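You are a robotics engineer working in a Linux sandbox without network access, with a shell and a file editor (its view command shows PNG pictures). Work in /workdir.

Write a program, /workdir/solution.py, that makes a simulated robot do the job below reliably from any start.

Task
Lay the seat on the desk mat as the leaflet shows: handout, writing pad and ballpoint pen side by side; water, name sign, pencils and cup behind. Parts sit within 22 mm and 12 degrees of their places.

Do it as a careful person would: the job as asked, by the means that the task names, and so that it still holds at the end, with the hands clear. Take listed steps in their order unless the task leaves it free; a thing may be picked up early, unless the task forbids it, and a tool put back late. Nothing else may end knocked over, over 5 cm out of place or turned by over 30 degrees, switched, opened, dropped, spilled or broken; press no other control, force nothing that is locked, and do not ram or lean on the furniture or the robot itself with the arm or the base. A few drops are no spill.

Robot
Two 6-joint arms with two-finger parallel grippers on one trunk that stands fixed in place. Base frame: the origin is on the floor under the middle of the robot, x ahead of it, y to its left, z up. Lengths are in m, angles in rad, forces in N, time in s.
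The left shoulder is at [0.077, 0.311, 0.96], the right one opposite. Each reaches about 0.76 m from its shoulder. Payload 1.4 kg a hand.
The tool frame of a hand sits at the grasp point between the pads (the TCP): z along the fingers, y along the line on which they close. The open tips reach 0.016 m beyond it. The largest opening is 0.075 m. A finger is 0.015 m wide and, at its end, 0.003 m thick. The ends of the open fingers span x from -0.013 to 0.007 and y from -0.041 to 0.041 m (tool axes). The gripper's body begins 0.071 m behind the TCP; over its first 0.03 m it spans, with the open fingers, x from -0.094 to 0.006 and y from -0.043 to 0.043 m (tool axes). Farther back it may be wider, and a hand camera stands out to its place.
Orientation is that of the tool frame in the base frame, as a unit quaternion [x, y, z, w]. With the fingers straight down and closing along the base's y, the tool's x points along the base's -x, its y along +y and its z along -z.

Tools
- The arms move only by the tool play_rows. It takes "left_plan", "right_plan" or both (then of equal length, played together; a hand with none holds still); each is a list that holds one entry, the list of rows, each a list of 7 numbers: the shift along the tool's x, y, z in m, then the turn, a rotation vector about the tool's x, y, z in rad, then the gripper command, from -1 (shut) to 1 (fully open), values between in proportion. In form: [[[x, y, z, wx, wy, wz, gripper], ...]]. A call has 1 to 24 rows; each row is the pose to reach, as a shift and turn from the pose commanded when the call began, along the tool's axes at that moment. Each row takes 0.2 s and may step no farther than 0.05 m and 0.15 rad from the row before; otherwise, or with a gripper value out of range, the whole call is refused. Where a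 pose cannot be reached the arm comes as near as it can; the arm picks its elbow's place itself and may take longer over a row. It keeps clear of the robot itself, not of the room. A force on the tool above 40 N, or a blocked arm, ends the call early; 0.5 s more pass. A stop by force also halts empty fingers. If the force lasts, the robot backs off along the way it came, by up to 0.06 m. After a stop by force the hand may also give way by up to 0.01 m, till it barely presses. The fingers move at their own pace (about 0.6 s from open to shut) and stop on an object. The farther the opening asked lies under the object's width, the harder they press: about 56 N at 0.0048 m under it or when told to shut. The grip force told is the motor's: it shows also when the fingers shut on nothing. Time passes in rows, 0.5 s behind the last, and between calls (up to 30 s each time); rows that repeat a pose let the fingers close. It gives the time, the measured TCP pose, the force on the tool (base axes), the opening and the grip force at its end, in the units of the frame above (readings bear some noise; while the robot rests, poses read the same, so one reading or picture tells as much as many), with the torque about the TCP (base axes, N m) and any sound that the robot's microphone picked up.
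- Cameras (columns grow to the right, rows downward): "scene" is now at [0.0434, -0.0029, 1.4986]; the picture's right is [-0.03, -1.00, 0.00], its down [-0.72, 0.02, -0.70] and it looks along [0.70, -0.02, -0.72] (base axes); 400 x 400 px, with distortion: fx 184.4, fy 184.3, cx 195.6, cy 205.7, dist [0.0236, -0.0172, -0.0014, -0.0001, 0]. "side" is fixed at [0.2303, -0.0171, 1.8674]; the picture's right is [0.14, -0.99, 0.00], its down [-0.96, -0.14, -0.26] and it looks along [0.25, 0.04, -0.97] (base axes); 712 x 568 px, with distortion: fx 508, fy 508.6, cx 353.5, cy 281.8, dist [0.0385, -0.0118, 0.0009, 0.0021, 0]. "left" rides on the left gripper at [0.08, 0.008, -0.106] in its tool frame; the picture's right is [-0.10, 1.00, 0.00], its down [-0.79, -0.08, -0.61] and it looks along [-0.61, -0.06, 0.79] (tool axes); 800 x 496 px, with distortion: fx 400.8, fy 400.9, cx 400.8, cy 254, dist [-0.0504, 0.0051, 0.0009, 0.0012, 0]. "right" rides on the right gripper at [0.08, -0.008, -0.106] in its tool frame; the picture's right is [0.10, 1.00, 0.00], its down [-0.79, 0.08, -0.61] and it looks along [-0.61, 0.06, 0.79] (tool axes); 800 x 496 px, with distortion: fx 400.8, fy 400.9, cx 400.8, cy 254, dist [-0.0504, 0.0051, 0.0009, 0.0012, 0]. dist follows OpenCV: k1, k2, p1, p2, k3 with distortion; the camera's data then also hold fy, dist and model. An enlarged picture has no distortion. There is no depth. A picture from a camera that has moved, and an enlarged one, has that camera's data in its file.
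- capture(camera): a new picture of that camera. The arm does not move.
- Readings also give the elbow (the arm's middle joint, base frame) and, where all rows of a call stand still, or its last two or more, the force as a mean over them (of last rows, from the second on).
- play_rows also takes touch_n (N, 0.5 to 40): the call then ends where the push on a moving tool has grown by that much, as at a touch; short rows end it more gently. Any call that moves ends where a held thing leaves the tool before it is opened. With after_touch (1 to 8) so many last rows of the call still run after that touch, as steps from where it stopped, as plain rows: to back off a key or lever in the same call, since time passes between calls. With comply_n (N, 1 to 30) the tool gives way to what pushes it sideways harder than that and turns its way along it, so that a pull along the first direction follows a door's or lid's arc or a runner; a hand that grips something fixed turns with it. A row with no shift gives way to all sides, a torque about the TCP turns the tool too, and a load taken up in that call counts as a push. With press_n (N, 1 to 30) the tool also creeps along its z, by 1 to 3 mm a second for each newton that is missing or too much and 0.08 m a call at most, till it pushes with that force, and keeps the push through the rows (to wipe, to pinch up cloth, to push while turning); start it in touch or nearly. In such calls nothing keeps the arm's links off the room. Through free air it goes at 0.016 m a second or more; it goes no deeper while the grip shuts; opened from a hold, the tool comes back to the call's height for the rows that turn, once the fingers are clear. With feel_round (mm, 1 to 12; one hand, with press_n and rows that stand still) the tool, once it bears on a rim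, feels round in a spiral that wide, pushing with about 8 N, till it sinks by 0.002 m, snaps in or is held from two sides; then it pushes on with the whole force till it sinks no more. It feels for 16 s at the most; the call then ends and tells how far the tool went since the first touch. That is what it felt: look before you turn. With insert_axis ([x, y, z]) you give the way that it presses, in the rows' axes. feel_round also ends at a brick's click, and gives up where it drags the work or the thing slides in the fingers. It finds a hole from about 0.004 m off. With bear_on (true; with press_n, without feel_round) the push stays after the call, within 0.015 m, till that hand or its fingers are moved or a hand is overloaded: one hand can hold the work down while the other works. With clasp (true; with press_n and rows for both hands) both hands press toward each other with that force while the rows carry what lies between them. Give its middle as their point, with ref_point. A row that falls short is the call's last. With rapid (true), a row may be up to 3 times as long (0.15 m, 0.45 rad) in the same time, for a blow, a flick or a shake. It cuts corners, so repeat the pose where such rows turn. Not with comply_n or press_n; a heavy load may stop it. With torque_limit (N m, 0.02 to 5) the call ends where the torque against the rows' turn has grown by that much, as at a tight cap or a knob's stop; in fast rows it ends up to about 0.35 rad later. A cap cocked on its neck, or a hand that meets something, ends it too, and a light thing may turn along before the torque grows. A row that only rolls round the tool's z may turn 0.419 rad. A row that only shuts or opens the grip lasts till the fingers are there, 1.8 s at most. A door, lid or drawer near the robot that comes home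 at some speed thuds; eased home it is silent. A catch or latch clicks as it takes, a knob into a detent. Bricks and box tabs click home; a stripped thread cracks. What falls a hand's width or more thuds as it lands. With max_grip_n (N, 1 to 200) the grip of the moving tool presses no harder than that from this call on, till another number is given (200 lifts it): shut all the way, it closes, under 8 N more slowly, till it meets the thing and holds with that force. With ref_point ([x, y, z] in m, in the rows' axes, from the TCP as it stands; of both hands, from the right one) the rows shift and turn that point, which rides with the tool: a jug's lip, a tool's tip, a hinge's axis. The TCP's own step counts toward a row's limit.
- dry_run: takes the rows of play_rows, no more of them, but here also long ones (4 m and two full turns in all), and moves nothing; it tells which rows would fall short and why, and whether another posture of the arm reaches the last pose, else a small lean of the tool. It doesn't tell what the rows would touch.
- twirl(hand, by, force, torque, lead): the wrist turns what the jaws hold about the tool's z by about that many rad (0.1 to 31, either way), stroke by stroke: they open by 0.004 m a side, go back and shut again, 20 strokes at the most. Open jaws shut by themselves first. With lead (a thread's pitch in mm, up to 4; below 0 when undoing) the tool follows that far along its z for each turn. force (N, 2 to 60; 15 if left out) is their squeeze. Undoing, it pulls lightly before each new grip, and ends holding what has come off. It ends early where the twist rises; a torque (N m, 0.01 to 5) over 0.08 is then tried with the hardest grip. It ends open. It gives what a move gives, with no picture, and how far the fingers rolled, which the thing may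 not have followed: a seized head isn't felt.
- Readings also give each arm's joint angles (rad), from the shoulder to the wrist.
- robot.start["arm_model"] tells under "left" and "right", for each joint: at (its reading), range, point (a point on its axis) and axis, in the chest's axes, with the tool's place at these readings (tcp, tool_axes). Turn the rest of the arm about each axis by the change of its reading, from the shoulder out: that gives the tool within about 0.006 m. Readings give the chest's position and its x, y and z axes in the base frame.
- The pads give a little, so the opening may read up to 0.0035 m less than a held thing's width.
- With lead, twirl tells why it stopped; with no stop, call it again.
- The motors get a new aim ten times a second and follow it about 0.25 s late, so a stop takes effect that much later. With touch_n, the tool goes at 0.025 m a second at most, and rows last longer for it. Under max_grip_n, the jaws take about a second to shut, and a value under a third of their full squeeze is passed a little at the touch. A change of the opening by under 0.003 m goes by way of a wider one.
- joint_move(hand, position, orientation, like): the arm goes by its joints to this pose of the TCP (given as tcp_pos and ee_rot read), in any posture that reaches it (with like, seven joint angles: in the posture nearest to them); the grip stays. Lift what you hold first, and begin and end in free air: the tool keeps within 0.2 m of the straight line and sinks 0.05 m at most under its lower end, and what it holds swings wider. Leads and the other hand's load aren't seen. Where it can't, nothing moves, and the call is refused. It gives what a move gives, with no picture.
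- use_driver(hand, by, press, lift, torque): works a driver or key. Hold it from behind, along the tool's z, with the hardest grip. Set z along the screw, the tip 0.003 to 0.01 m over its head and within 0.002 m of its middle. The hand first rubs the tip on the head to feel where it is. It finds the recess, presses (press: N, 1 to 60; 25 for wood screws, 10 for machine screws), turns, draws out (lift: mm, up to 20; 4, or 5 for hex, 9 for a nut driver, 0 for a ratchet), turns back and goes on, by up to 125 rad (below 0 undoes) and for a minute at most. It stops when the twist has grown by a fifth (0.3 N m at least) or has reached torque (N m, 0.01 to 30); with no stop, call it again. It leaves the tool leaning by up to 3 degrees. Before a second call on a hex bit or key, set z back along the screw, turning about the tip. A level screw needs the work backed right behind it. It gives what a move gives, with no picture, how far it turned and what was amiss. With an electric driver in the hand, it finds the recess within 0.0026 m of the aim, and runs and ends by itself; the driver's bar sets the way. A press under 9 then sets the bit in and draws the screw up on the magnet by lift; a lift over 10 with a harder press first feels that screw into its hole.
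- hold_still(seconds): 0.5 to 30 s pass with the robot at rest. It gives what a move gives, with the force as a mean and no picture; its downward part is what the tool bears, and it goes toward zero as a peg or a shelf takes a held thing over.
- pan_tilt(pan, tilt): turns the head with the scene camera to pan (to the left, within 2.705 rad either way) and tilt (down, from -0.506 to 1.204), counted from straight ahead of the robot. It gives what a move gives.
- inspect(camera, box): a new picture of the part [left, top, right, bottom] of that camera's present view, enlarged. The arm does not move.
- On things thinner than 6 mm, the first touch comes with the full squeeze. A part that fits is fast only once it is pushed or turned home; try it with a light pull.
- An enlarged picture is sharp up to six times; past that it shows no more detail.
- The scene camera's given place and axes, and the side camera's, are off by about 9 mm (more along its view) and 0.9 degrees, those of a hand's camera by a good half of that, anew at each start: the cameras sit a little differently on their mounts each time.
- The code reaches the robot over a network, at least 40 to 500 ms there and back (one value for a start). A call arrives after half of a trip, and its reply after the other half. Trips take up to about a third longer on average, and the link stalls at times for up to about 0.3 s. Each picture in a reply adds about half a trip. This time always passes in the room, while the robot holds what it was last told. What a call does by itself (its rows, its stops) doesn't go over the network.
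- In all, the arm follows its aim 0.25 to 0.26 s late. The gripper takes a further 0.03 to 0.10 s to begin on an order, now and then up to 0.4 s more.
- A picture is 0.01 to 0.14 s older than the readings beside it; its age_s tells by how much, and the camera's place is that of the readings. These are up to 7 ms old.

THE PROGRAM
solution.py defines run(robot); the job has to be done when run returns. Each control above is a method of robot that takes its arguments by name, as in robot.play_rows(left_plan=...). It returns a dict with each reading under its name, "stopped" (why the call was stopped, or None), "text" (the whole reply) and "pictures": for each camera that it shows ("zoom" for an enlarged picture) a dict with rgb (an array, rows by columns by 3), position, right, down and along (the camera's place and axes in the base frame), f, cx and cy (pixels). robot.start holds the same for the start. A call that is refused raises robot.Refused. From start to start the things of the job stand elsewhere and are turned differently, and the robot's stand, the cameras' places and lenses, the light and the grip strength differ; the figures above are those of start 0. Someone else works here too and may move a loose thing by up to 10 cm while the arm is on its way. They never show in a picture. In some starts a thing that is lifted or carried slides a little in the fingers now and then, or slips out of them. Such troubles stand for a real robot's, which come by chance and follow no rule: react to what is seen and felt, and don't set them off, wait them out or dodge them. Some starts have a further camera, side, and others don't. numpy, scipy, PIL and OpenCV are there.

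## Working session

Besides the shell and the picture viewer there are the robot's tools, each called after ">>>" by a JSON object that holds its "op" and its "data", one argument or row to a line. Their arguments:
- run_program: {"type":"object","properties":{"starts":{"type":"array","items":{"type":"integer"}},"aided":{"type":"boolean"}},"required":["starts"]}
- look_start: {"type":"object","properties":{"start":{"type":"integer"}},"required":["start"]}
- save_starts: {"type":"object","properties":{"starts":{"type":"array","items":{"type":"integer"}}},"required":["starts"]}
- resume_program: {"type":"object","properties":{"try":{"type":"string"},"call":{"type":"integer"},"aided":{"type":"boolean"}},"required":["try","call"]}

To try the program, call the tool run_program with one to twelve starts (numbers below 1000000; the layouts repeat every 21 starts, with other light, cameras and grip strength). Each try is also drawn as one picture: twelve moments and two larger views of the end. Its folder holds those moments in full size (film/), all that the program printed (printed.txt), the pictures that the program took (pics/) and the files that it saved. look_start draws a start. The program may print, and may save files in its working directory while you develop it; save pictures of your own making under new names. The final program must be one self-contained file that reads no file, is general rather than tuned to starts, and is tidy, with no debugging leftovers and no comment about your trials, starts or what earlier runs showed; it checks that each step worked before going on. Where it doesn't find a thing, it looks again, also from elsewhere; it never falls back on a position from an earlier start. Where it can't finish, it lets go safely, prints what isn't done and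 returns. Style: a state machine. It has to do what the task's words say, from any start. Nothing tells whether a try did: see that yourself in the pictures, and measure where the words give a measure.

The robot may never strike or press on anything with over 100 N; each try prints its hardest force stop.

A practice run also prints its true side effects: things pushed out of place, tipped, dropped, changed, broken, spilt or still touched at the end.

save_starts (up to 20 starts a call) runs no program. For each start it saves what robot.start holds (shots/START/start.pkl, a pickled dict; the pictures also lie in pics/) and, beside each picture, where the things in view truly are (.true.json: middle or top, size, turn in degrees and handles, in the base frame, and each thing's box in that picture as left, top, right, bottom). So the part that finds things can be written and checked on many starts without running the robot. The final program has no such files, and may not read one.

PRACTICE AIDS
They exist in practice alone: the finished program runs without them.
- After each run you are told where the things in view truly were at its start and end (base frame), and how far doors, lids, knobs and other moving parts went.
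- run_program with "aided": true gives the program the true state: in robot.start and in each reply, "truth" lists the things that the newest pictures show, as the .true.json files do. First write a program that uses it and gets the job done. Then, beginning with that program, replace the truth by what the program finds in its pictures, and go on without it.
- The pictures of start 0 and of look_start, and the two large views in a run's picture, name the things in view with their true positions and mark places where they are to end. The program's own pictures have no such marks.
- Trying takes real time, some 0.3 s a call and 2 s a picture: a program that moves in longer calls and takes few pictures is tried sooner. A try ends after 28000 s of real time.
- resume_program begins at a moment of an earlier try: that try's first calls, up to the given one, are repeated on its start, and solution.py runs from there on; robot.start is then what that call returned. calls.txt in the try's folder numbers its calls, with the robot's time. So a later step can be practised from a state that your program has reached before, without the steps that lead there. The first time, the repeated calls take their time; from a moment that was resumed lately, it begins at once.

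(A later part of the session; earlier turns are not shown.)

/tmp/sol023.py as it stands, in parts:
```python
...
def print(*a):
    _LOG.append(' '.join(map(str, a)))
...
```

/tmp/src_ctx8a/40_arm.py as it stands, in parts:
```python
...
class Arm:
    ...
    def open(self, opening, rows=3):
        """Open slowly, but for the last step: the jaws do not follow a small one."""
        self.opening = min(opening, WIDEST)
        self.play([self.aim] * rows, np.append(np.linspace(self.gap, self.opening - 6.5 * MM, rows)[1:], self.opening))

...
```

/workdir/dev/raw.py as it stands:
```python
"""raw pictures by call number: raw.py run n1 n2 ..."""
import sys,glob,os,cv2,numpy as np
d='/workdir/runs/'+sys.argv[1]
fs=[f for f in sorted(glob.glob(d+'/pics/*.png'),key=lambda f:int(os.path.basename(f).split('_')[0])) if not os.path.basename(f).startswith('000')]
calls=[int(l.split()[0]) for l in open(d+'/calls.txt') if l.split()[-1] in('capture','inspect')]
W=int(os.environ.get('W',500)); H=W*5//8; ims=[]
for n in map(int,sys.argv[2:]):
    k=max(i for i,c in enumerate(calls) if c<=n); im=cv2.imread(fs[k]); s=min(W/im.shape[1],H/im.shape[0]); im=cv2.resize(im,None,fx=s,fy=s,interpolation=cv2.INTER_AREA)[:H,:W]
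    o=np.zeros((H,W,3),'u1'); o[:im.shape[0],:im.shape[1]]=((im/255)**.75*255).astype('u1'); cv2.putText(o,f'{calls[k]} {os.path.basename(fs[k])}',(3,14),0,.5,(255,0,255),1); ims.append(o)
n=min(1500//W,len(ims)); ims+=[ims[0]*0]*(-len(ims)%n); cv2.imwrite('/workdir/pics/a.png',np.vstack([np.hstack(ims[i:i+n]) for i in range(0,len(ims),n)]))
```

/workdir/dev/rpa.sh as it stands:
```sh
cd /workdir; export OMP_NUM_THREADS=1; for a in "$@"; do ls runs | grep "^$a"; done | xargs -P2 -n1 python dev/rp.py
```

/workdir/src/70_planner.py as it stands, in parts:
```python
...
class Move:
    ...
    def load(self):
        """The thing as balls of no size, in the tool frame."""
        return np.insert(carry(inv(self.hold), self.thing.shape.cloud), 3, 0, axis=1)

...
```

>>> {"op": "run_program", "data": {
  "starts": [210,211,212,215,216,218,225,228,229,213]
}}

```text
start 210: the program ran to its end; ended at 470 s after 370 calls; force stops 0; side effects: none; picture: runs/025_start210/film.png
truly, at the start (base frame, m): handout booklet middle [0.514, -0.186, 0.832], turned 94.0 degrees; blank writing pad middle [0.512, -0.231, 0.832], turned 97.0 degrees; ballpoint pen middle [0.642, 0.435, 0.77], turned 93.0 degrees; sign foot middle [0.564, 0.235, 0.764], turned 90.0 degrees; name plate middle [0.511, -0.276, 0.798], turned -2.0 degrees; sealed water bottle middle [0.511, -0.446, 0.817], turned 98.0 degrees; pencil block middle [0.5, -0.063, 0.77], turned -33.0 degrees; pencil middle [0.416, -0.333, 0.831], turned -92.0 degrees; pencil middle [0.452, -0.334, 0.831], turned -92.0 degrees; cup holder middle [0.477, 0.127, 0.771], turned 113.0 degrees; guest cup middle [0.389, 0.383, 0.792], turned -102.0 degrees; desk mat middle [0.555, 0.075, 0.751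], turned -90.0 degrees; paper sorter middle [0.511, -0.266, 0.771], turned -92.0 degrees; serving board middle [0.565, 0.389, 0.758], turned -87.0 degrees
truly, at the end (base frame, m): handout booklet middle [0.638, 0.064, 0.755], turned 75.0 degrees; blank writing pad middle [0.512, -0.231, 0.832], turned 107.0 degrees; ballpoint pen middle [0.642, 0.435, 0.77], turned 93.0 degrees; sign foot middle [0.626, 0.36, 0.766], turned 180.0 degrees; name plate middle [0.511, -0.276, 0.798], turned -2.0 degrees; sealed water bottle middle [0.511, -0.446, 0.817], turned 98.0 degrees; pencil block middle [0.674, -0.074, 0.768], turned -74.0 degrees; pencil middle [0.416, -0.333, 0.831], turned -92.0 degrees; pencil middle [0.452, -0.334, 0.831], turned -92.0 degrees; cup holder middle [0.502, 0.395, 0.773], turned -118.0 degrees; guest cup middle [0.389, 0.382, 0.792], turned -102.0 degrees
truly, parts that move: head chair seat turns from 0 (shut) to 90 (open) degrees: 0 at the start, 0 to 0 on the way, 0 at the end
6 setbacks; Not done: handout, pad, pen, sign foot, name plate, bottle, pencil block, first pencil, second pencil, cup holder, cup.

start 211: the program ran to its end; ended at 572 s after 337 calls; force stops 0; side effects: seat board tipped; seat block on the floor; seat board on the floor; seat pen on the floor; picture: runs/025_start211/film.png
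truly, at the start (base frame, m): handout booklet middle [0.386, -0.246, 0.832], turned 102.0 degrees; blank writing pad middle [0.39, -0.291, 0.832], turned 104.0 degrees; ballpoint pen middle [0.553, 0.38, 0.77], turned 92.0 degrees; sign foot middle [0.51, 0.249, 0.763], turned -177.0 degrees; name plate middle [0.395, -0.336, 0.798], turned 6.0 degrees; sealed water bottle middle [0.564, -0.115, 0.82], turned -5.0 degrees; pencil block middle [0.457, -0.119, 0.77], turned -91.0 degrees; pencil middle [0.309, -0.405, 0.831], turned -84.0 degrees; pencil middle [0.345, -0.401, 0.831], turned -84.0 degrees; cup holder middle [0.502, 0.164, 0.771], turned -86.0 degrees; guest cup middle [0.298, 0.354, 0.792], turned 169.0 degrees; paper sorter middle [0.394, -0.326, 0.771], turned -84.0 degrees; serving board middle [0.475, 0.337, 0.758], turned -88.0 degrees
truly, at the end (base frame, m): handout booklet middle [0.413, 0.137, 0.755], turned -84.0 degrees; blank writing pad middle [0.417, -0.036, 0.755], turned -90.0 degrees; ballpoint pen middle [0.117, 0.819, 0.005], turned 126.0 degrees; sign foot middle [0.481, 0.385, 0.764], turned 175.0 degrees; name plate middle [0.395, -0.336, 0.798], turned 6.0 degrees; sealed water bottle middle [0.626, -0.049, 0.817], turned -59.0 degrees; pencil block middle [0.194, 0.848, 0.017], turned 76.0 degrees; pencil middle [0.309, -0.405, 0.831], turned -84.0 degrees; pencil middle [0.345, -0.401, 0.831], turned -84.0 degrees; cup holder middle [0.456, -0.491, 0.768], turned -151.0 degrees; guest cup middle [-0.051, 0.605, 0.029], turned 14.0 degrees; paper sorter middle [0.394, -0.326, 0.771], turned -84.0 degrees
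truly, parts that move: head chair seat turns from 0 (shut) to 90 (open) degrees: -0 at the start, -0 to -0 on the way, -0 at the end
3 setbacks; Not done: pen, sign foot, name plate, bottle, pencil block, first pencil, second pencil, cup holder, cup.

start 212: the program ran to its end; ended at 595 s after 345 calls; force stops 0; side effects: seat block on the floor; picture: runs/025_start212/film.png
truly, at the start (base frame, m): handout booklet middle [0.501, -0.286, 0.832], turned 90.0 degrees; blank writing pad middle [0.496, -0.331, 0.832], turned 93.0 degrees; ballpoint pen middle [0.636, 0.334, 0.77], turned 96.0 degrees; sign foot middle [0.52, 0.037, 0.764], turned 95.0 degrees; name plate middle [0.492, -0.376, 0.798], turned -6.0 degrees; sealed water bottle middle [0.703, -0.262, 0.818], turned -118.0 degrees; pencil block middle [0.384, -0.164, 0.769], turned 107.0 degrees; pencil middle [0.394, -0.425, 0.831], turned -96.0 degrees; pencil middle [0.429, -0.429, 0.831], turned -96.0 degrees; cup holder middle [0.618, 0.014, 0.771], turned 114.0 degrees; guest cup middle [0.416, 0.293, 0.793], turned 130.0 degrees; desk mat middle [0.555, -0.025, 0.751], turned -90.0 degrees; paper sorter middle [0.493, -0.366, 0.771], turned -96.0 degrees; serving board middle [0.561, 0.285, 0.758], turned -84.0 degrees
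truly, at the end (base frame, m): handout booklet middle [0.501, 0.093, 0.755], turned -97.0 degrees; blank writing pad middle [0.517, -0.084, 0.756], turned -90.0 degrees; ballpoint pen middle [0.636, 0.334, 0.77], turned 96.0 degrees; sign foot middle [0.646, 0.259, 0.766], turned 180.0 degrees; name plate middle [0.491, -0.376, 0.798], turned -6.0 degrees; sealed water bottle middle [0.703, -0.262, 0.818], turned -118.0 degrees; pencil block middle [0.147, -0.349, 0.015], turned 111.0 degrees; pencil middle [0.393, -0.425, 0.831], turned -96.0 degrees; pencil middle [0.429, -0.429, 0.831], turned -96.0 degrees; cup holder middle [0.661, -0.075, 0.771], turned 115.0 degrees; guest cup middle [0.416, 0.293, 0.793], turned 130.0 degrees
truly, parts that move: head chair seat turns from 0 (shut) to 90 (open) degrees: 0 at the start, 0 to 0 on the way, 0 at the end
3 setbacks; Not done: pen, sign foot, name plate, bottle, pencil block, first pencil, second pencil, cup holder, cup.

start 215: the program ran to its end; ended at 348 s after 237 calls; force stops 0; side effects: none; picture: runs/025_start215/film.png
truly, at the start (base frame, m): handout booklet middle [0.434, -0.262, 0.832], turned 99.0 degrees; blank writing pad middle [0.436, -0.307, 0.832], turned 101.0 degrees; ballpoint pen middle [0.59, 0.388, 0.77], turned 91.0 degrees; sign foot middle [0.478, -0.001, 0.764], turned -74.0 degrees; name plate middle [0.437, -0.352, 0.798], turned 2.0 degrees; sealed water bottle middle [0.58, -0.331, 0.818], turned 103.0 degrees; pencil block middle [0.528, -0.158, 0.77], turned 82.0 degrees; pencil middle [0.348, -0.415, 0.831], turned -88.0 degrees; pencil middle [0.384, -0.414, 0.831], turned -88.0 degrees; cup holder middle [0.642, 0.201, 0.771], turned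 -28.0 degrees; guest cup middle [0.42, 0.332, 0.793], turned -146.0 degrees; paper sorter middle [0.437, -0.342, 0.771], turned -88.0 degrees; serving board middle [0.511, 0.347, 0.758], turned -89.0 degrees
truly, at the end (base frame, m): handout booklet middle [0.476, 0.124, 0.755], turned -86.0 degrees; blank writing pad middle [0.468, -0.034, 0.756], turned -90.0 degrees; ballpoint pen middle [0.59, 0.388, 0.77], turned 91.0 degrees; sign foot middle [0.552, 0.314, 0.766], turned 0.0 degrees; name plate middle [0.437, -0.352, 0.798], turned 2.0 degrees; sealed water bottle middle [0.58, -0.331, 0.818], turned 103.0 degrees; pencil block middle [0.53, -0.158, 0.77], turned 82.0 degrees; pencil middle [0.348, -0.415, 0.831], turned -88.0 degrees; pencil middle [0.384, -0.414, 0.831], turned -88.0 degrees; cup holder middle [0.642, 0.201, 0.771], turned -28.0 degrees; guest cup middle [0.42, 0.332, 0.793], turned -146.0 degrees; paper sorter middle [0.437, -0.342, 0.771], turned -88.0 degrees
truly, parts that move: head chair seat turns from 0 (shut) to 90 (open) degrees: 0 at the start, 0 to 0 on the way, 0 at the end
2 setbacks; Not done: pen, sign foot, name plate, bottle, pencil block, first pencil, second pencil, cup holder, cup.

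start 216: the program ran to its end; ended at 685 s after 449 calls; force stops 0; side effects: none; picture: runs/025_start216/film.png
truly, at the start (base frame, m): handout booklet middle [0.441, -0.262, 0.832], turned 103.0 degrees; blank writing pad middle [0.446, -0.307, 0.832], turned 105.0 degrees; ballpoint pen middle [0.566, 0.367, 0.77], turned 90.0 degrees; sign foot middle [0.424, 0.035, 0.764], turned 99.0 degrees; name plate middle [0.451, -0.352, 0.798], turned 6.0 degrees; sealed water bottle middle [0.416, -0.164, 0.82], turned 92.0 degrees; pencil block middle [0.598, -0.089, 0.77], turned -37.0 degrees; pencil middle [0.366, -0.422, 0.831], turned -84.0 degrees; pencil middle [0.402, -0.418, 0.831], turned -84.0 degrees; cup holder middle [0.532, 0.046, 0.771], turned 30.0 degrees; guest cup middle [0.384, 0.328, 0.793], turned -105.0 degrees; desk mat middle [0.505, 0.025, 0.751], turned -90.0 degrees; serving board middle [0.486, 0.326, 0.758], turned -90.0 degrees; paper sorter middle [0.45, -0.342, 0.771], turned -84.0 degrees
truly, at the end (base frame, m): handout booklet middle [0.468, 0.143, 0.755], turned -90.0 degrees; blank writing pad middle [0.464, -0.034, 0.756], turned -91.0 degrees; ballpoint pen middle [0.566, 0.367, 0.77], turned 90.0 degrees; sign foot middle [0.566, 0.294, 0.766], turned 180.0 degrees; name plate middle [0.451, -0.351, 0.798], turned 7.0 degrees; sealed water bottle middle [0.134, -0.197, 0.071], turned -107.0 degrees; pencil block middle [0.605, -0.095, 0.77], turned -47.0 degrees; pencil middle [0.366, -0.421, 0.831], turned -83.0 degrees; pencil middle [0.402, -0.417, 0.831], turned -83.0 degrees; cup holder middle [0.545, -0.528, 0.768], turned -102.0 degrees; guest cup middle [0.384, 0.328, 0.793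], turned -105.0 degrees
truly, parts that move: head chair seat turns from 0 (shut) to 90 (open) degrees: 0 at the start, 0 to 0 on the way, 0 at the end
6 setbacks; Not done: pen, sign foot, name plate, bottle, pencil block, first pencil, second pencil, cup holder, cup.

start 218: the program ran to its end; ended at 539 s after 294 calls; force stops 0; side effects: none; picture: runs/025_start218/film.png
truly, at the start (base frame, m): handout booklet middle [0.397, -0.132, 0.832], turned 151.0 degrees; blank writing pad middle [0.398, -0.177, 0.832], turned 105.0 degrees; ballpoint pen middle [0.522, 0.484, 0.77], turned 90.0 degrees; sign foot middle [0.536, 0.122, 0.764], turned 55.0 degrees; name plate middle [0.4, -0.222, 0.798], turned 2.0 degrees; sealed water bottle middle [0.37, -0.489, 0.817], turned 64.0 degrees; pencil block middle [0.383, -0.339, 0.771], turned 86.0 degrees; pencil middle [0.31, -0.285, 0.831], turned -88.0 degrees; pencil middle [0.346, -0.284, 0.831], turned -88.0 degrees; cup holder middle [0.428, 0.256, 0.771], turned 20.0 degrees; guest cup middle [0.308, 0.462, 0.793], turned -43.0 degrees; serving board middle [0.442, 0.443, 0.758], turned -90.0 degrees; paper sorter middle [0.4, -0.212, 0.771], turned -88.0 degrees; gel pen middle [0.607, -0.643, 0.755], turned 92.0 degrees; desk mat middle [0.455, 0.125, 0.751], turned -90.0 degrees
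truly, at the end (base frame, m): handout booklet middle [0.446, -0.092, 0.783], turned -88.0 degrees; blank writing pad middle [0.417, 0.064, 0.756], turned -90.0 degrees; ballpoint pen middle [0.522, 0.484, 0.77], turned 90.0 degrees; sign foot middle [0.587, 0.096, 0.764], turned -90.0 degrees; name plate middle [0.4, -0.222, 0.798], turned 2.0 degrees; sealed water bottle middle [0.37, -0.489, 0.817], turned 64.0 degrees; pencil block middle [0.383, -0.339, 0.771], turned 87.0 degrees; pencil middle [0.31, -0.285, 0.831], turned -88.0 degrees; pencil middle [0.346, -0.284, 0.831], turned -88.0 degrees; cup holder middle [0.412, 0.44, 0.773], turned 76.0 degrees; guest cup middle [0.308, 0.462, 0.793], turned -43.0 degrees; serving board middle [0.442, 0.443, 0.758], turned -90.0 degrees
3 setbacks; Not done: handout, pen, sign foot, name plate, bottle, pencil block, first pencil, second pencil, cup holder, cup.

start 225: the program ran to its end; ended at 829 s after 482 calls; force stops 0; side effects: none; picture: runs/025_start225/film.png
truly, at the start (base frame, m): handout booklet middle [0.341, -0.307, 0.832], turned 103.0 degrees; blank writing pad middle [0.345, -0.352, 0.832], turned 107.0 degrees; ballpoint pen middle [0.51, 0.346, 0.77], turned 89.0 degrees; sign foot middle [0.297, 0.129, 0.764], turned 59.0 degrees; name plate middle [0.348, -0.397, 0.798], turned 5.0 degrees; sealed water bottle middle [0.444, -0.156, 0.82], turned -161.0 degrees; pencil block middle [0.248, -0.16, 0.77], turned 9.0 degrees; pencil middle [0.262, -0.465, 0.831], turned -85.0 degrees; pencil middle [0.298, -0.462, 0.831], turned -85.0 degrees; cup holder middle [0.445, 0.236, 0.772], turned 36.0 degrees; guest cup middle [0.305, 0.308, 0.793], turned -91.0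 degrees; paper sorter middle [0.347, -0.387, 0.771], turned -85.0 degrees; desk mat middle [0.405, -0.025, 0.751], turned -90.0 degrees; serving board middle [0.43, 0.306, 0.758], turned -91.0 degrees; chart handout middle [0.635, -0.386, 0.75], its own corners [[0.481, -0.289, 0.75], [0.492, -0.499, 0.75], [0.789, -0.483, 0.75], [0.778, -0.273, 0.75]], 100% lying open; chart handout middle [0.638, -0.393, 0.751], its own corners [[0.492, -0.284, 0.751], [0.487, -0.494, 0.751], [0.784, -0.502, 0.751], [0.789, -0.292, 0.751]], 100% lying open
truly, at the end (base frame, m): handout booklet middle [0.306, -0.227, 0.758], turned -85.0 degrees; blank writing pad middle [0.345, -0.351, 0.832], turned 109.0 degrees; ballpoint pen middle [0.51, 0.346, 0.77], turned 89.0 degrees; sign foot middle [0.539, 0.095, 0.764], turned 90.0 degrees; name plate middle [0.348, -0.397, 0.798], turned 5.0 degrees; sealed water bottle middle [0.486, -0.4, 0.819], turned 174.0 degrees; pencil block middle [0.541, -0.145, 0.77], turned -90.0 degrees; pencil middle [0.262, -0.464, 0.831], turned -85.0 degrees; pencil middle [0.297, -0.461, 0.831], turned -85.0 degrees; cup holder middle [0.445, 0.236, 0.772], turned 36.0 degrees; guest cup middle [0.305, 0.308, 0.793], turned -91.0 degrees; paper sorter middle [0.347, -0.387, 0.771], turned -85.0 degrees
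truly, parts that move: head chair seat turns from 0 (shut) to 90 (open) degrees: 0 at the start, 0 to 0 on the way, 0 at the end
9 setbacks; Not done: handout, pad, pen, sign foot, name plate, bottle, pencil block, first pencil, second pencil, cup holder, cup.

start 228: the program ran to its end; ended at 462 s after 318 calls; force stops 0; side effects: none; picture: runs/025_start228/film.png
truly, at the start (base frame, m): handout booklet middle [0.461, -0.259, 0.832], turned 89.0 degrees; blank writing pad middle [0.455, -0.303, 0.832], turned 91.0 degrees; ballpoint pen middle [0.602, 0.387, 0.77], turned 90.0 degrees; sign foot middle [0.611, 0.181, 0.764], turned -159.0 degrees; name plate middle [0.449, -0.348, 0.798], turned -8.0 degrees; sealed water bottle middle [0.594, -0.093, 0.82], turned -121.0 degrees; pencil block middle [0.541, -0.164, 0.77], turned -169.0 degrees; pencil middle [0.35, -0.395, 0.831], turned -98.0 degrees; pencil middle [0.386, -0.4, 0.831], turned -98.0 degrees; cup holder middle [0.492, 0.157, 0.771], turned 78.0 degrees; guest cup middle [0.398, 0.344, 0.793], turned -90.0 degrees; serving board middle [0.523, 0.345, 0.758], turned -90.0 degrees; paper sorter middle [0.451, -0.338, 0.771], turned -98.0 degrees
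truly, at the end (base frame, m): handout booklet middle [0.525, -0.126, 0.778], turned -86.0 degrees; blank writing pad middle [0.468, -0.032, 0.767], turned -90.0 degrees; ballpoint pen middle [0.602, 0.387, 0.77], turned 90.0 degrees; sign foot middle [0.605, 0.259, 0.763], turned -172.0 degrees; name plate middle [0.449, -0.349, 0.798], turned -8.0 degrees; sealed water bottle middle [0.545, -0.538, 0.817], turned 179.0 degrees; pencil block middle [0.544, -0.177, 0.77], turned -167.0 degrees; pencil middle [0.35, -0.396, 0.831], turned -98.0 degrees; pencil middle [0.385, -0.401, 0.831], turned -98.0 degrees; cup holder middle [0.391, -0.551, 0.768], turned -133.0 degrees; guest cup middle [0.398, 0.344, 0.793], turned -90.0 degrees
truly, parts that move: head chair seat turns from 0 (shut) to 90 (open) degrees: 0 at the start, 0 to 0 on the way, 0 at the end
4 setbacks; Not done: handout, pen, sign foot, name plate, bottle, pencil block, first pencil, second pencil, cup holder, cup.

start 229: the program ran to its end; ended at 506 s after 289 calls; force stops 0; side effects: none; picture: runs/025_start229/film.png
truly, at the start (base frame, m): handout booklet middle [0.398, -0.285, 0.832], turned 96.0 degrees; blank writing pad middle [0.398, -0.33, 0.832], turned 99.0 degrees; ballpoint pen middle [0.522, 0.351, 0.77], turned 98.0 degrees; sign foot middle [0.371, 0.086, 0.764], turned -19.0 degrees; name plate middle [0.398, -0.375, 0.798], turned 0.0 degrees; sealed water bottle middle [0.47, -0.517, 0.817], turned -163.0 degrees; pencil block middle [0.613, -0.214, 0.77], turned 156.0 degrees; pencil middle [0.306, -0.435, 0.831], turned -90.0 degrees; pencil middle [0.342, -0.435, 0.831], turned -90.0 degrees; cup holder middle [0.514, 0.18,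 0.771], turned 97.0 degrees; guest cup middle [0.364, 0.301, 0.793], turned -17.0 degrees; desk mat middle [0.455, -0.025, 0.751], turned -90.0 degrees; paper sorter middle [0.398, -0.365, 0.771], turned -90.0 degrees; serving board middle [0.449, 0.299, 0.758], turned -82.0 degrees
truly, at the end (base frame, m): handout booklet middle [0.398, 0.088, 0.755], turned -90.0 degrees; blank writing pad middle [0.417, -0.086, 0.756], turned -90.0 degrees; ballpoint pen middle [0.522, 0.351, 0.77], turned 98.0 degrees; sign foot middle [0.476, 0.268, 0.766], turned 15.0 degrees; name plate middle [0.398, -0.375, 0.798], turned 0.0 degrees; sealed water bottle middle [0.47, -0.517, 0.817], turned -163.0 degrees; pencil block middle [0.613, -0.214, 0.77], turned 156.0 degrees; pencil middle [0.306, -0.435, 0.831], turned -90.0 degrees; pencil middle [0.342, -0.435, 0.831], turned -90.0 degrees; cup holder middle [0.556, 0.113, 0.771], turned 91.0 degrees; guest cup middle [0.364, 0.301, 0.793], turned -17.0 degrees; paper sorter middle [0.398, -0.365, 0.771], turned -90.0 degrees
truly, parts that move: head chair seat turns from 0 (shut) to 90 (open) degrees: 0 at the start, 0 to 0 on the way, 0 at the end
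3 setbacks; Not done: pen, sign foot, name plate, bottle, pencil block, first pencil, second pencil, cup holder, cup.

start 213: the program ran to its end; ended at 608 s after 284 calls; force stops 0; side effects: none; picture: runs/025_start213/film.png
truly, at the start (base frame, m): handout booklet middle [0.462, -0.238, 0.832], turned 98.0 degrees; blank writing pad middle [0.463, -0.283, 0.832], turned 100.0 degrees; ballpoint pen middle [0.582, 0.38, 0.77], turned 86.0 degrees; sign foot middle [0.486, 0.034, 0.764], turned -77.0 degrees; name plate middle [0.464, -0.328, 0.798], turned 1.0 degrees; sealed water bottle middle [0.663, -0.143, 0.82], turned -173.0 degrees; pencil block middle [0.346, -0.146, 0.77], turned -157.0 degrees; pencil middle [0.373, -0.39, 0.831], turned -89.0 degrees; pencil middle [0.409, -0.389, 0.831], turned -89.0 degrees; cup holder middle [0.671, 0.054, 0.771], turned -127.0 degrees; guest cup middle [0.389, 0.38, 0.793], turned -166.0 degrees; serving board middle [0.5, 0.345, 0.758], turned -94.0 degrees; paper sorter middle [0.464, -0.318, 0.771], turned -89.0 degrees
truly, at the end (base frame, m): handout booklet middle [0.449, -0.145, 0.775], turned 101.0 degrees; blank writing pad middle [0.472, -0.039, 0.775], turned -88.0 degrees; ballpoint pen middle [0.582, 0.38, 0.77], turned 86.0 degrees; sign foot middle [0.564, 0.244, 0.763], turned -14.0 degrees; name plate middle [0.464, -0.328, 0.798], turned 1.0 degrees; sealed water bottle middle [0.663, -0.143, 0.82], turned -173.0 degrees; pencil block middle [0.345, -0.147, 0.77], turned -157.0 degrees; pencil middle [0.373, -0.39, 0.831], turned -89.0 degrees; pencil middle [0.409, -0.39, 0.831], turned -89.0 degrees; cup holder middle [0.671, 0.054, 0.771], turned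 -126.0 degrees; guest cup middle [0.389, 0.38, 0.793], turned -166.0 degrees
truly, parts that move: head chair seat turns from 0 (shut) to 90 (open) degrees: 0 at the start, 0 to 0 on the way, 0 at the end
3 setbacks; Not done: handout, pen, sign foot, name plate, bottle, pencil block, first pencil, second pencil, cup holder, cup.
```

```bash
cd /workdir && (nohup sh dev/rpa.sh 025 > /tmp/rpa.txt 2>&1 &); for s in 210 211 212 216 218 225 228 229; do echo == $s; grep -E " pick | push |^[A-Z_]+:|search|let_down" runs/025_start$s/log.txt | sed -E 's/ t[0-9]+ / /; s/ +/ /g; s/\. / /g; s/\.\]/]/g; s/\[ /[/g' | cut -c1-110; done
```

```text
== 210
#94 pick sign foot left h-90t20>h-0t20 ASIDE [9 160 3]>[52 287 5]
CARRY: INJECTED sign foot at [16 195 42] t3
#120 pick sign foot left h-82t25>h-0t25 ASIDE [14 176 3]>[72 288 5]
#146 pick pencil block right h-33t10>h-60t10 ASIDE [-55 -138 3]>[-140 -540 0]
CARRY: INJECTED pencil block at [-68 -310 209] t0
#171 pick pencil block right h-53t0>h-75t0 ASIDE [-107 -122 3]>[-140 -540 0]
PICK: the pencil block is no longer where it was
#190 pick pencil block right h-54t4>h-60t0 ASIDE [-105 -122 3]>[-140 -540 0]
PICK: the fingers missed the pencil block
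#215 pick pencil block right h36t50>h15t50 ASIDE [-104 -120 3]>[135 -150 3]
#242 pick cup holder left h80t0>h0t0 ASIDE [-75 40 3]>[-69 310 5]
CARRY: INJECTED cup holder at [-68 116 53] t0
#268 pick cup holder left h-80t0>h60t0 ASIDE [-70 68 3]>[-51 331 5]
#295 pick handout right h-2t10>h-0t65 PLACE [-41 -266 82]>[-40 119 34]
CARRY: INJECTED handout at [53 -43 168] t44
== 211
#95 pick pencil block left h-90t35>h-60t35 ASIDE [3 -144 3]>[-40 330 5]
CARRY: INJECTED pencil block at [75 50 102] t0
#122 pick pencil block left h-79t25>h60t25 ASIDE [67 -5 3]>[-60 309 5]
#149 pick cup holder right h63t45>h15t45 ASIDE [48 152 3]>[10 -510 0]
CARRY: INJECTED cup holder at [124 -35 181] t0
#175 pick handout right h6t0>h-0t65 PLACE [-69 -274 82]>[-40 119 34]
CARRY: INJECTED handout at [-31 -98 157] t55
#200 push handout left h-60t40 [-159 -239 19]>[-32 -218 19] from [-41.5 -203 27.6 -17.6 -0.3 2.2]
#220 push handout right h-60t0 [101 -221 22]>[37 -109 22] from [57.9 -149.7 24.3 -16.3 -3 23 ]
#238 push handout right h-30t0 [46 -130 19]>[-12 -14 19] from [16.1 -49.1 3 0 0 19.7]
#261 pick cup holder right h51t55>h0t55 ASIDE [88 152 3]>[10 -510 0]
#289 push handout right h-30t0 [-4 -43 19]>[-49 35 19] from [-20.2 41.7 3 0 0 15.7]
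#311 pick pad right h6t0>h-0t65 PLACE [-64 -319 82]>[-40 -55 34]
== 212
#92 pick sign foot left h-85t30>h-0t30 ASIDE [-35 62 3]>[89 289 5]
CARRY: INJECTED sign foot at [54 202 65] t3
#118 pick sign foot left h-36t30>h-0t30 ASIDE [41 170 3]>[89 289 5]
#144 pick cup holder right h51t45>h-105t45 ASIDE [67 27 3]>[-80 -570 0]
CARRY: INJECTED cup holder at [118 -102 171] t4
#169 pick handout right h-6t10>h-0t65 PLACE [-54 -263 82]>[-40 119 34]
CARRY: INJECTED handout at [-2 -176 222] t67
#194 push handout right h-0t40 [103 -257 52]>[-21 -222 52] from [-5.5 -223.9 29.3 -20.1 1 -6.5]
#213 push handout right h-60t40 [56 -247 22]>[-51 -175 22] from [-41.2 -186.3 3 0 0 -22.1]
#232 push handout right h30t0 [-126 -219 22]>[-69 -103 22] from [-88.4 -141.9 3 0 0 -26.8]
#254 push handout right h-0t0 [-91 -206 19]>[-70 -78 19] from [-80.5 -116.7 3 0 0 -24.9]
#276 push handout right h30t20 [-125 -92 20]>[-72 26 20] from [-88.4 -7.6 3 0 0 -4.4]
#299 push handout left h60t0 [-96 10 19]>[-69 45 19] from [-63.5 90.1 3 0 0 -8.6]
#319 pick pad right h-6t20>h-0t67 PLACE [-59 -309 82]>[-40 -55 34]
== 216
CALIBRATE: the right hand's pictures of the mat do not agree
#132 pick sign foot left h-81t15>h-0t15 ASIDE [-81 10 3]>[61 272 5]
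CARRY: INJECTED sign foot at [10 132 81] t1
#160 pick sign foot left h-35t15>h-0t15 ASIDE [5 107 3]>[61 272 5]
#188 pick pencil block right h54t35>h15t35 ASIDE [94 -114 3]>[135 -150 3]
CARRY: INJECTED pencil block at [113 -132 49] t2
#216 pick cup holder right h60t30>h-60t30 ASIDE [15 13 3]>[40 -540 0]
CARRY: INJECTED cup holder at [70 -43 101] t2
#244 pick cup holder right h55t30>h-75t30 ASIDE [31 -2 3]>[40 -540 0]
#273 pick handout right h6t0>h-0t65 PLACE [-64 -290 82]>[-40 119 34]
CARRY: INJECTED handout at [35 -43 132] t51
#301 push handout right h-30t40 [100 -210 22]>[43 -93 22] from [73.1 -130.1 3 0 0 7.3]
#323 push handout right h-60t0 [19 -165 19]>[-46 -53 19] from [-6.8 -72.3 3 0 0 42.3]
#347 push handout right h-60t0 [-54 -73 19]>[-99 38 19] from [-52.2 25.8 3 0 0 28.7]
#370 push handout left h-30t0 [-186 164 22]>[-147 171 22] from [-64.1 118.4 3 0 0 5.8]
#393 pick bottle right h15t30>h-30t30 ASIDE [-89 -189 3]>[-110 -570 0]
CARRY: INJECTED bottle at [-46 -246 201] t1
#420 pick pad right h6t30>h-0t69 PLACE [-59 -335 82]>[-45 -55 34]
== 218
#98 pick sign foot left h55t45>h-90t45 ASIDE [81 -3 3]>[135 0 3]
CARRY: INJECTED sign foot at [93 -54 66] t16
#126 pick sign foot left h37t45>h-90t45 ASIDE [85 -44 3]>[135 -30 3]
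#155 pick cup holder left h-11t0>h45t0 ASIDE [-39 128 3]>[-53 304 5]
CARRY: INJECTED cup holder at [-25 201 52] t0
#183 pick cup holder left h-1t0>h45t0 ASIDE [-34 160 3]>[-53 304 5]
#211 pick handout right h2t0>h-0t65 PLACE [-58 -259 82]>[-40 119 34]
CARRY: INJECTED handout at [-14 -141 171] t69
#238 search handout
#266 pick pad right h2t3>h-0t65 PLACE [-57 -308 82]>[-40 -55 34]
== 225
#101 search name plate
#105 pick sign foot left h-121t15>h-90t15 ASIDE [-108 154 3]>[135 120 3]
CARRY: INJECTED sign foot at [-7 119 57] t0
#135 pick sign foot left h-116t15>h-90t15 ASIDE [-51 130 3]>[135 120 3]
#164 pick bottle right h15t30>h-30t30 ASIDE [39 -131 3]>[10 -510 0]
CARRY: INJECTED bottle at [65 -431 103] t5
#191 pick pencil block right h8t5>h-90t5 ASIDE [-157 -135 3]>[135 -150 3]
CARRY: INJECTED pencil block at [79 -122 54] t1
#219 pick pencil block right h-57t5>h-90t5 ASIDE [48 -111 3]>[135 -120 3]
#247 pick handout right h5t0>h-0t65 PLACE [-64 -285 82]>[-40 119 34]
CARRY: INJECTED handout at [-42 -146 125] t60
#274 search handout
#288 push handout right h-0t0 [74 -281 27]>[-15 -249 27] from [-45.5 -247.4 3 0 0 4.7]
PUSH: the handout is no longer where it was
#309 push handout right h-0t0 [79 -277 27]>[11 -247 27] from [-39.3 -246.1 3 0 0 4.6]
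#332 push handout left h-90t40 [-208 -261 20]>[-85 -219 20] from [-93.8 -215.4 7.6 -16.2 -5.5 3.6]
PUSH: the handout is no longer where it was
#355 push handout right h60t0 [-116 -294 63]>[-95 -167 63] from [-100.2 -210.7 27.2 -16.2 -0.3 2.9]
#375 push handout left h-90t40 [-211 -255 19]>[-90 -208 19] from [-98.5 -202.7 3 0 0 4.8]
PUSH: the fingers came down on something beside the handout
#399 push handout left h-90t40 [-210 -257 19]>[-89 -211 19] from [-98.5 -202.7 3 0 0 4.8]
PUSH: the fingers came down on something beside the handout
#423 push handout left h-90t40 [-212 -236 22]>[-90 -195 22] from [-98.5 -202.7 3 0 0 4.8]
PUSH: the fingers came down on something beside the handout
== 228
#97 pick sign foot left h21t25>h-0t25 ASIDE [106 156 3]>[98 291 5]
CARRY: INJECTED sign foot at [100 282 46] t0
#125 pick bottle right h30t40>h-15t40 ASIDE [90 -118 3]>[40 -540 0]
CARRY: INJECTED bottle at [102 -178 155] t1
#152 pick bottle right h30t30>h-30t30 ASIDE [81 -122 3]>[40 -570 0]
#180 pick cup holder right h45t40>h-105t40 ASIDE [-17 120 3]>[-80 -570 0]
CARRY: INJECTED cup holder at [22 -81 142] t8
#208 pick cup holder right h69t20>h-105t20 ASIDE [-1 -43 3]>[-110 -570 0]
#238 pick handout right h-8t10>h-0t65 PLACE [-45 -286 82]>[-40 119 34]
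CARRY: INJECTED handout at [37 -73 100] t44
#290 pick pad right h-8t10>h-0t65 PLACE [-50 -332 82]>[-40 -55 34]
== 229
#95 pick sign foot left h-19t0>h15t0 ASIDE [-84 111 3]>[18 297 5]
CARRY: INJECTED sign foot at [-30 226 112] t0
#121 pick sign foot left h-3t0>h15t0 ASIDE [-42 179 3]>[18 297 5]
#147 pick cup holder right h65t50>h-15t50 ASIDE [60 191 3]>[-110 -570 0]
CARRY: INJECTED cup holder at [124 80 113] t0
#173 pick handout right h-0t0>h-0t65 PLACE [-57 -262 82]>[-45 119 34]
CARRY: INJECTED handout at [-9 -5 192] t46
#198 push handout right h30t0 [6 -192 19]>[-16 -65 19] from [-10.3 -106.4 3 0 0 -0.9]
#220 push handout right h30t0 [-65 -110 19]>[-113 10 19] from [-62.8 -12.5 3 0 0 27.3]
#242 push handout right h30t0 [-101 -5 19]>[-83 41 19] from [-67.3 80.5 3 0 0 0.9]
#263 pick pad right h-0t10>h-0t65 PLACE [-57 -308 82]>[-40 -55 34]
```

```bash
cd /workdir && python - <<'E'
import pickle,numpy as np
np.set_printoptions(suppress=True,linewidth=200,precision=2)
R=pickle.load(open('runs/025_start211/record.pkl','rb'))
for i in range(199,213):
    n,k,r=R[i]
    if 'left_tcp_pos' in r: print(i,n[:4],'left' in str(k),len(k.get('left_plan',[[]])[0]),(np.array(r['left_tcp_pos'])*1e3-[455,25,750]).round(),np.array(r['left_joint angles']),np.array(r['left_contact_force']).round(),(r['stopped'] or '')[:40],r.get('sound',''))
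E
W=375 python dev/raw.py 025_start211 190 192 202 210 211 212 228 229
```

```text
200 play True 15 [ 67. 220. 171.] [0.13 0.45 0.   1.55 0.61 1.61 0.06] [-6.  1. -1.]  
201 play True 15 [-160. -244.   62.] [1.16 0.86 0.   1.4  0.18 1.66 0.1 ] [-2.  3.  1.]  
202 hold False 0 [-161. -245.   61.] [1.16 0.86 0.   1.4  0.18 1.66 0.1 ] [-2.  3.  1.]  
204 play True 8 [-160. -246.   25.] [1.16 0.94 0.   1.42 0.08 1.66 0.1 ] [-1. -0.  1.]  
205 play True 21 [-100. -237.   25.] [1.04 1.01 0.   1.28 0.14 1.56 0.02] [-5.  4.  1.]  
206 play True 21 [ -35. -226.   25.] [ 0.93  1.12  0.    1.04  0.26  1.49 -0.07] [-8.  7.  3.]  
207 play True 8 [ -51. -206.   67.] [ 0.94  0.93  0.    1.24  0.26  1.5  -0.07] [ 3. -4. -1.]  
208 play True 14 [ 84. 271. 181.] [-0.    0.49  0.    1.45  0.67  1.53 -0.05] [8. 1. 1.]  
209 play True 14 [-309.  531.  271.] [-1.25 -0.09  0.    1.74  1.21  1.57  0.  ] [2. 4. 2.]  
```

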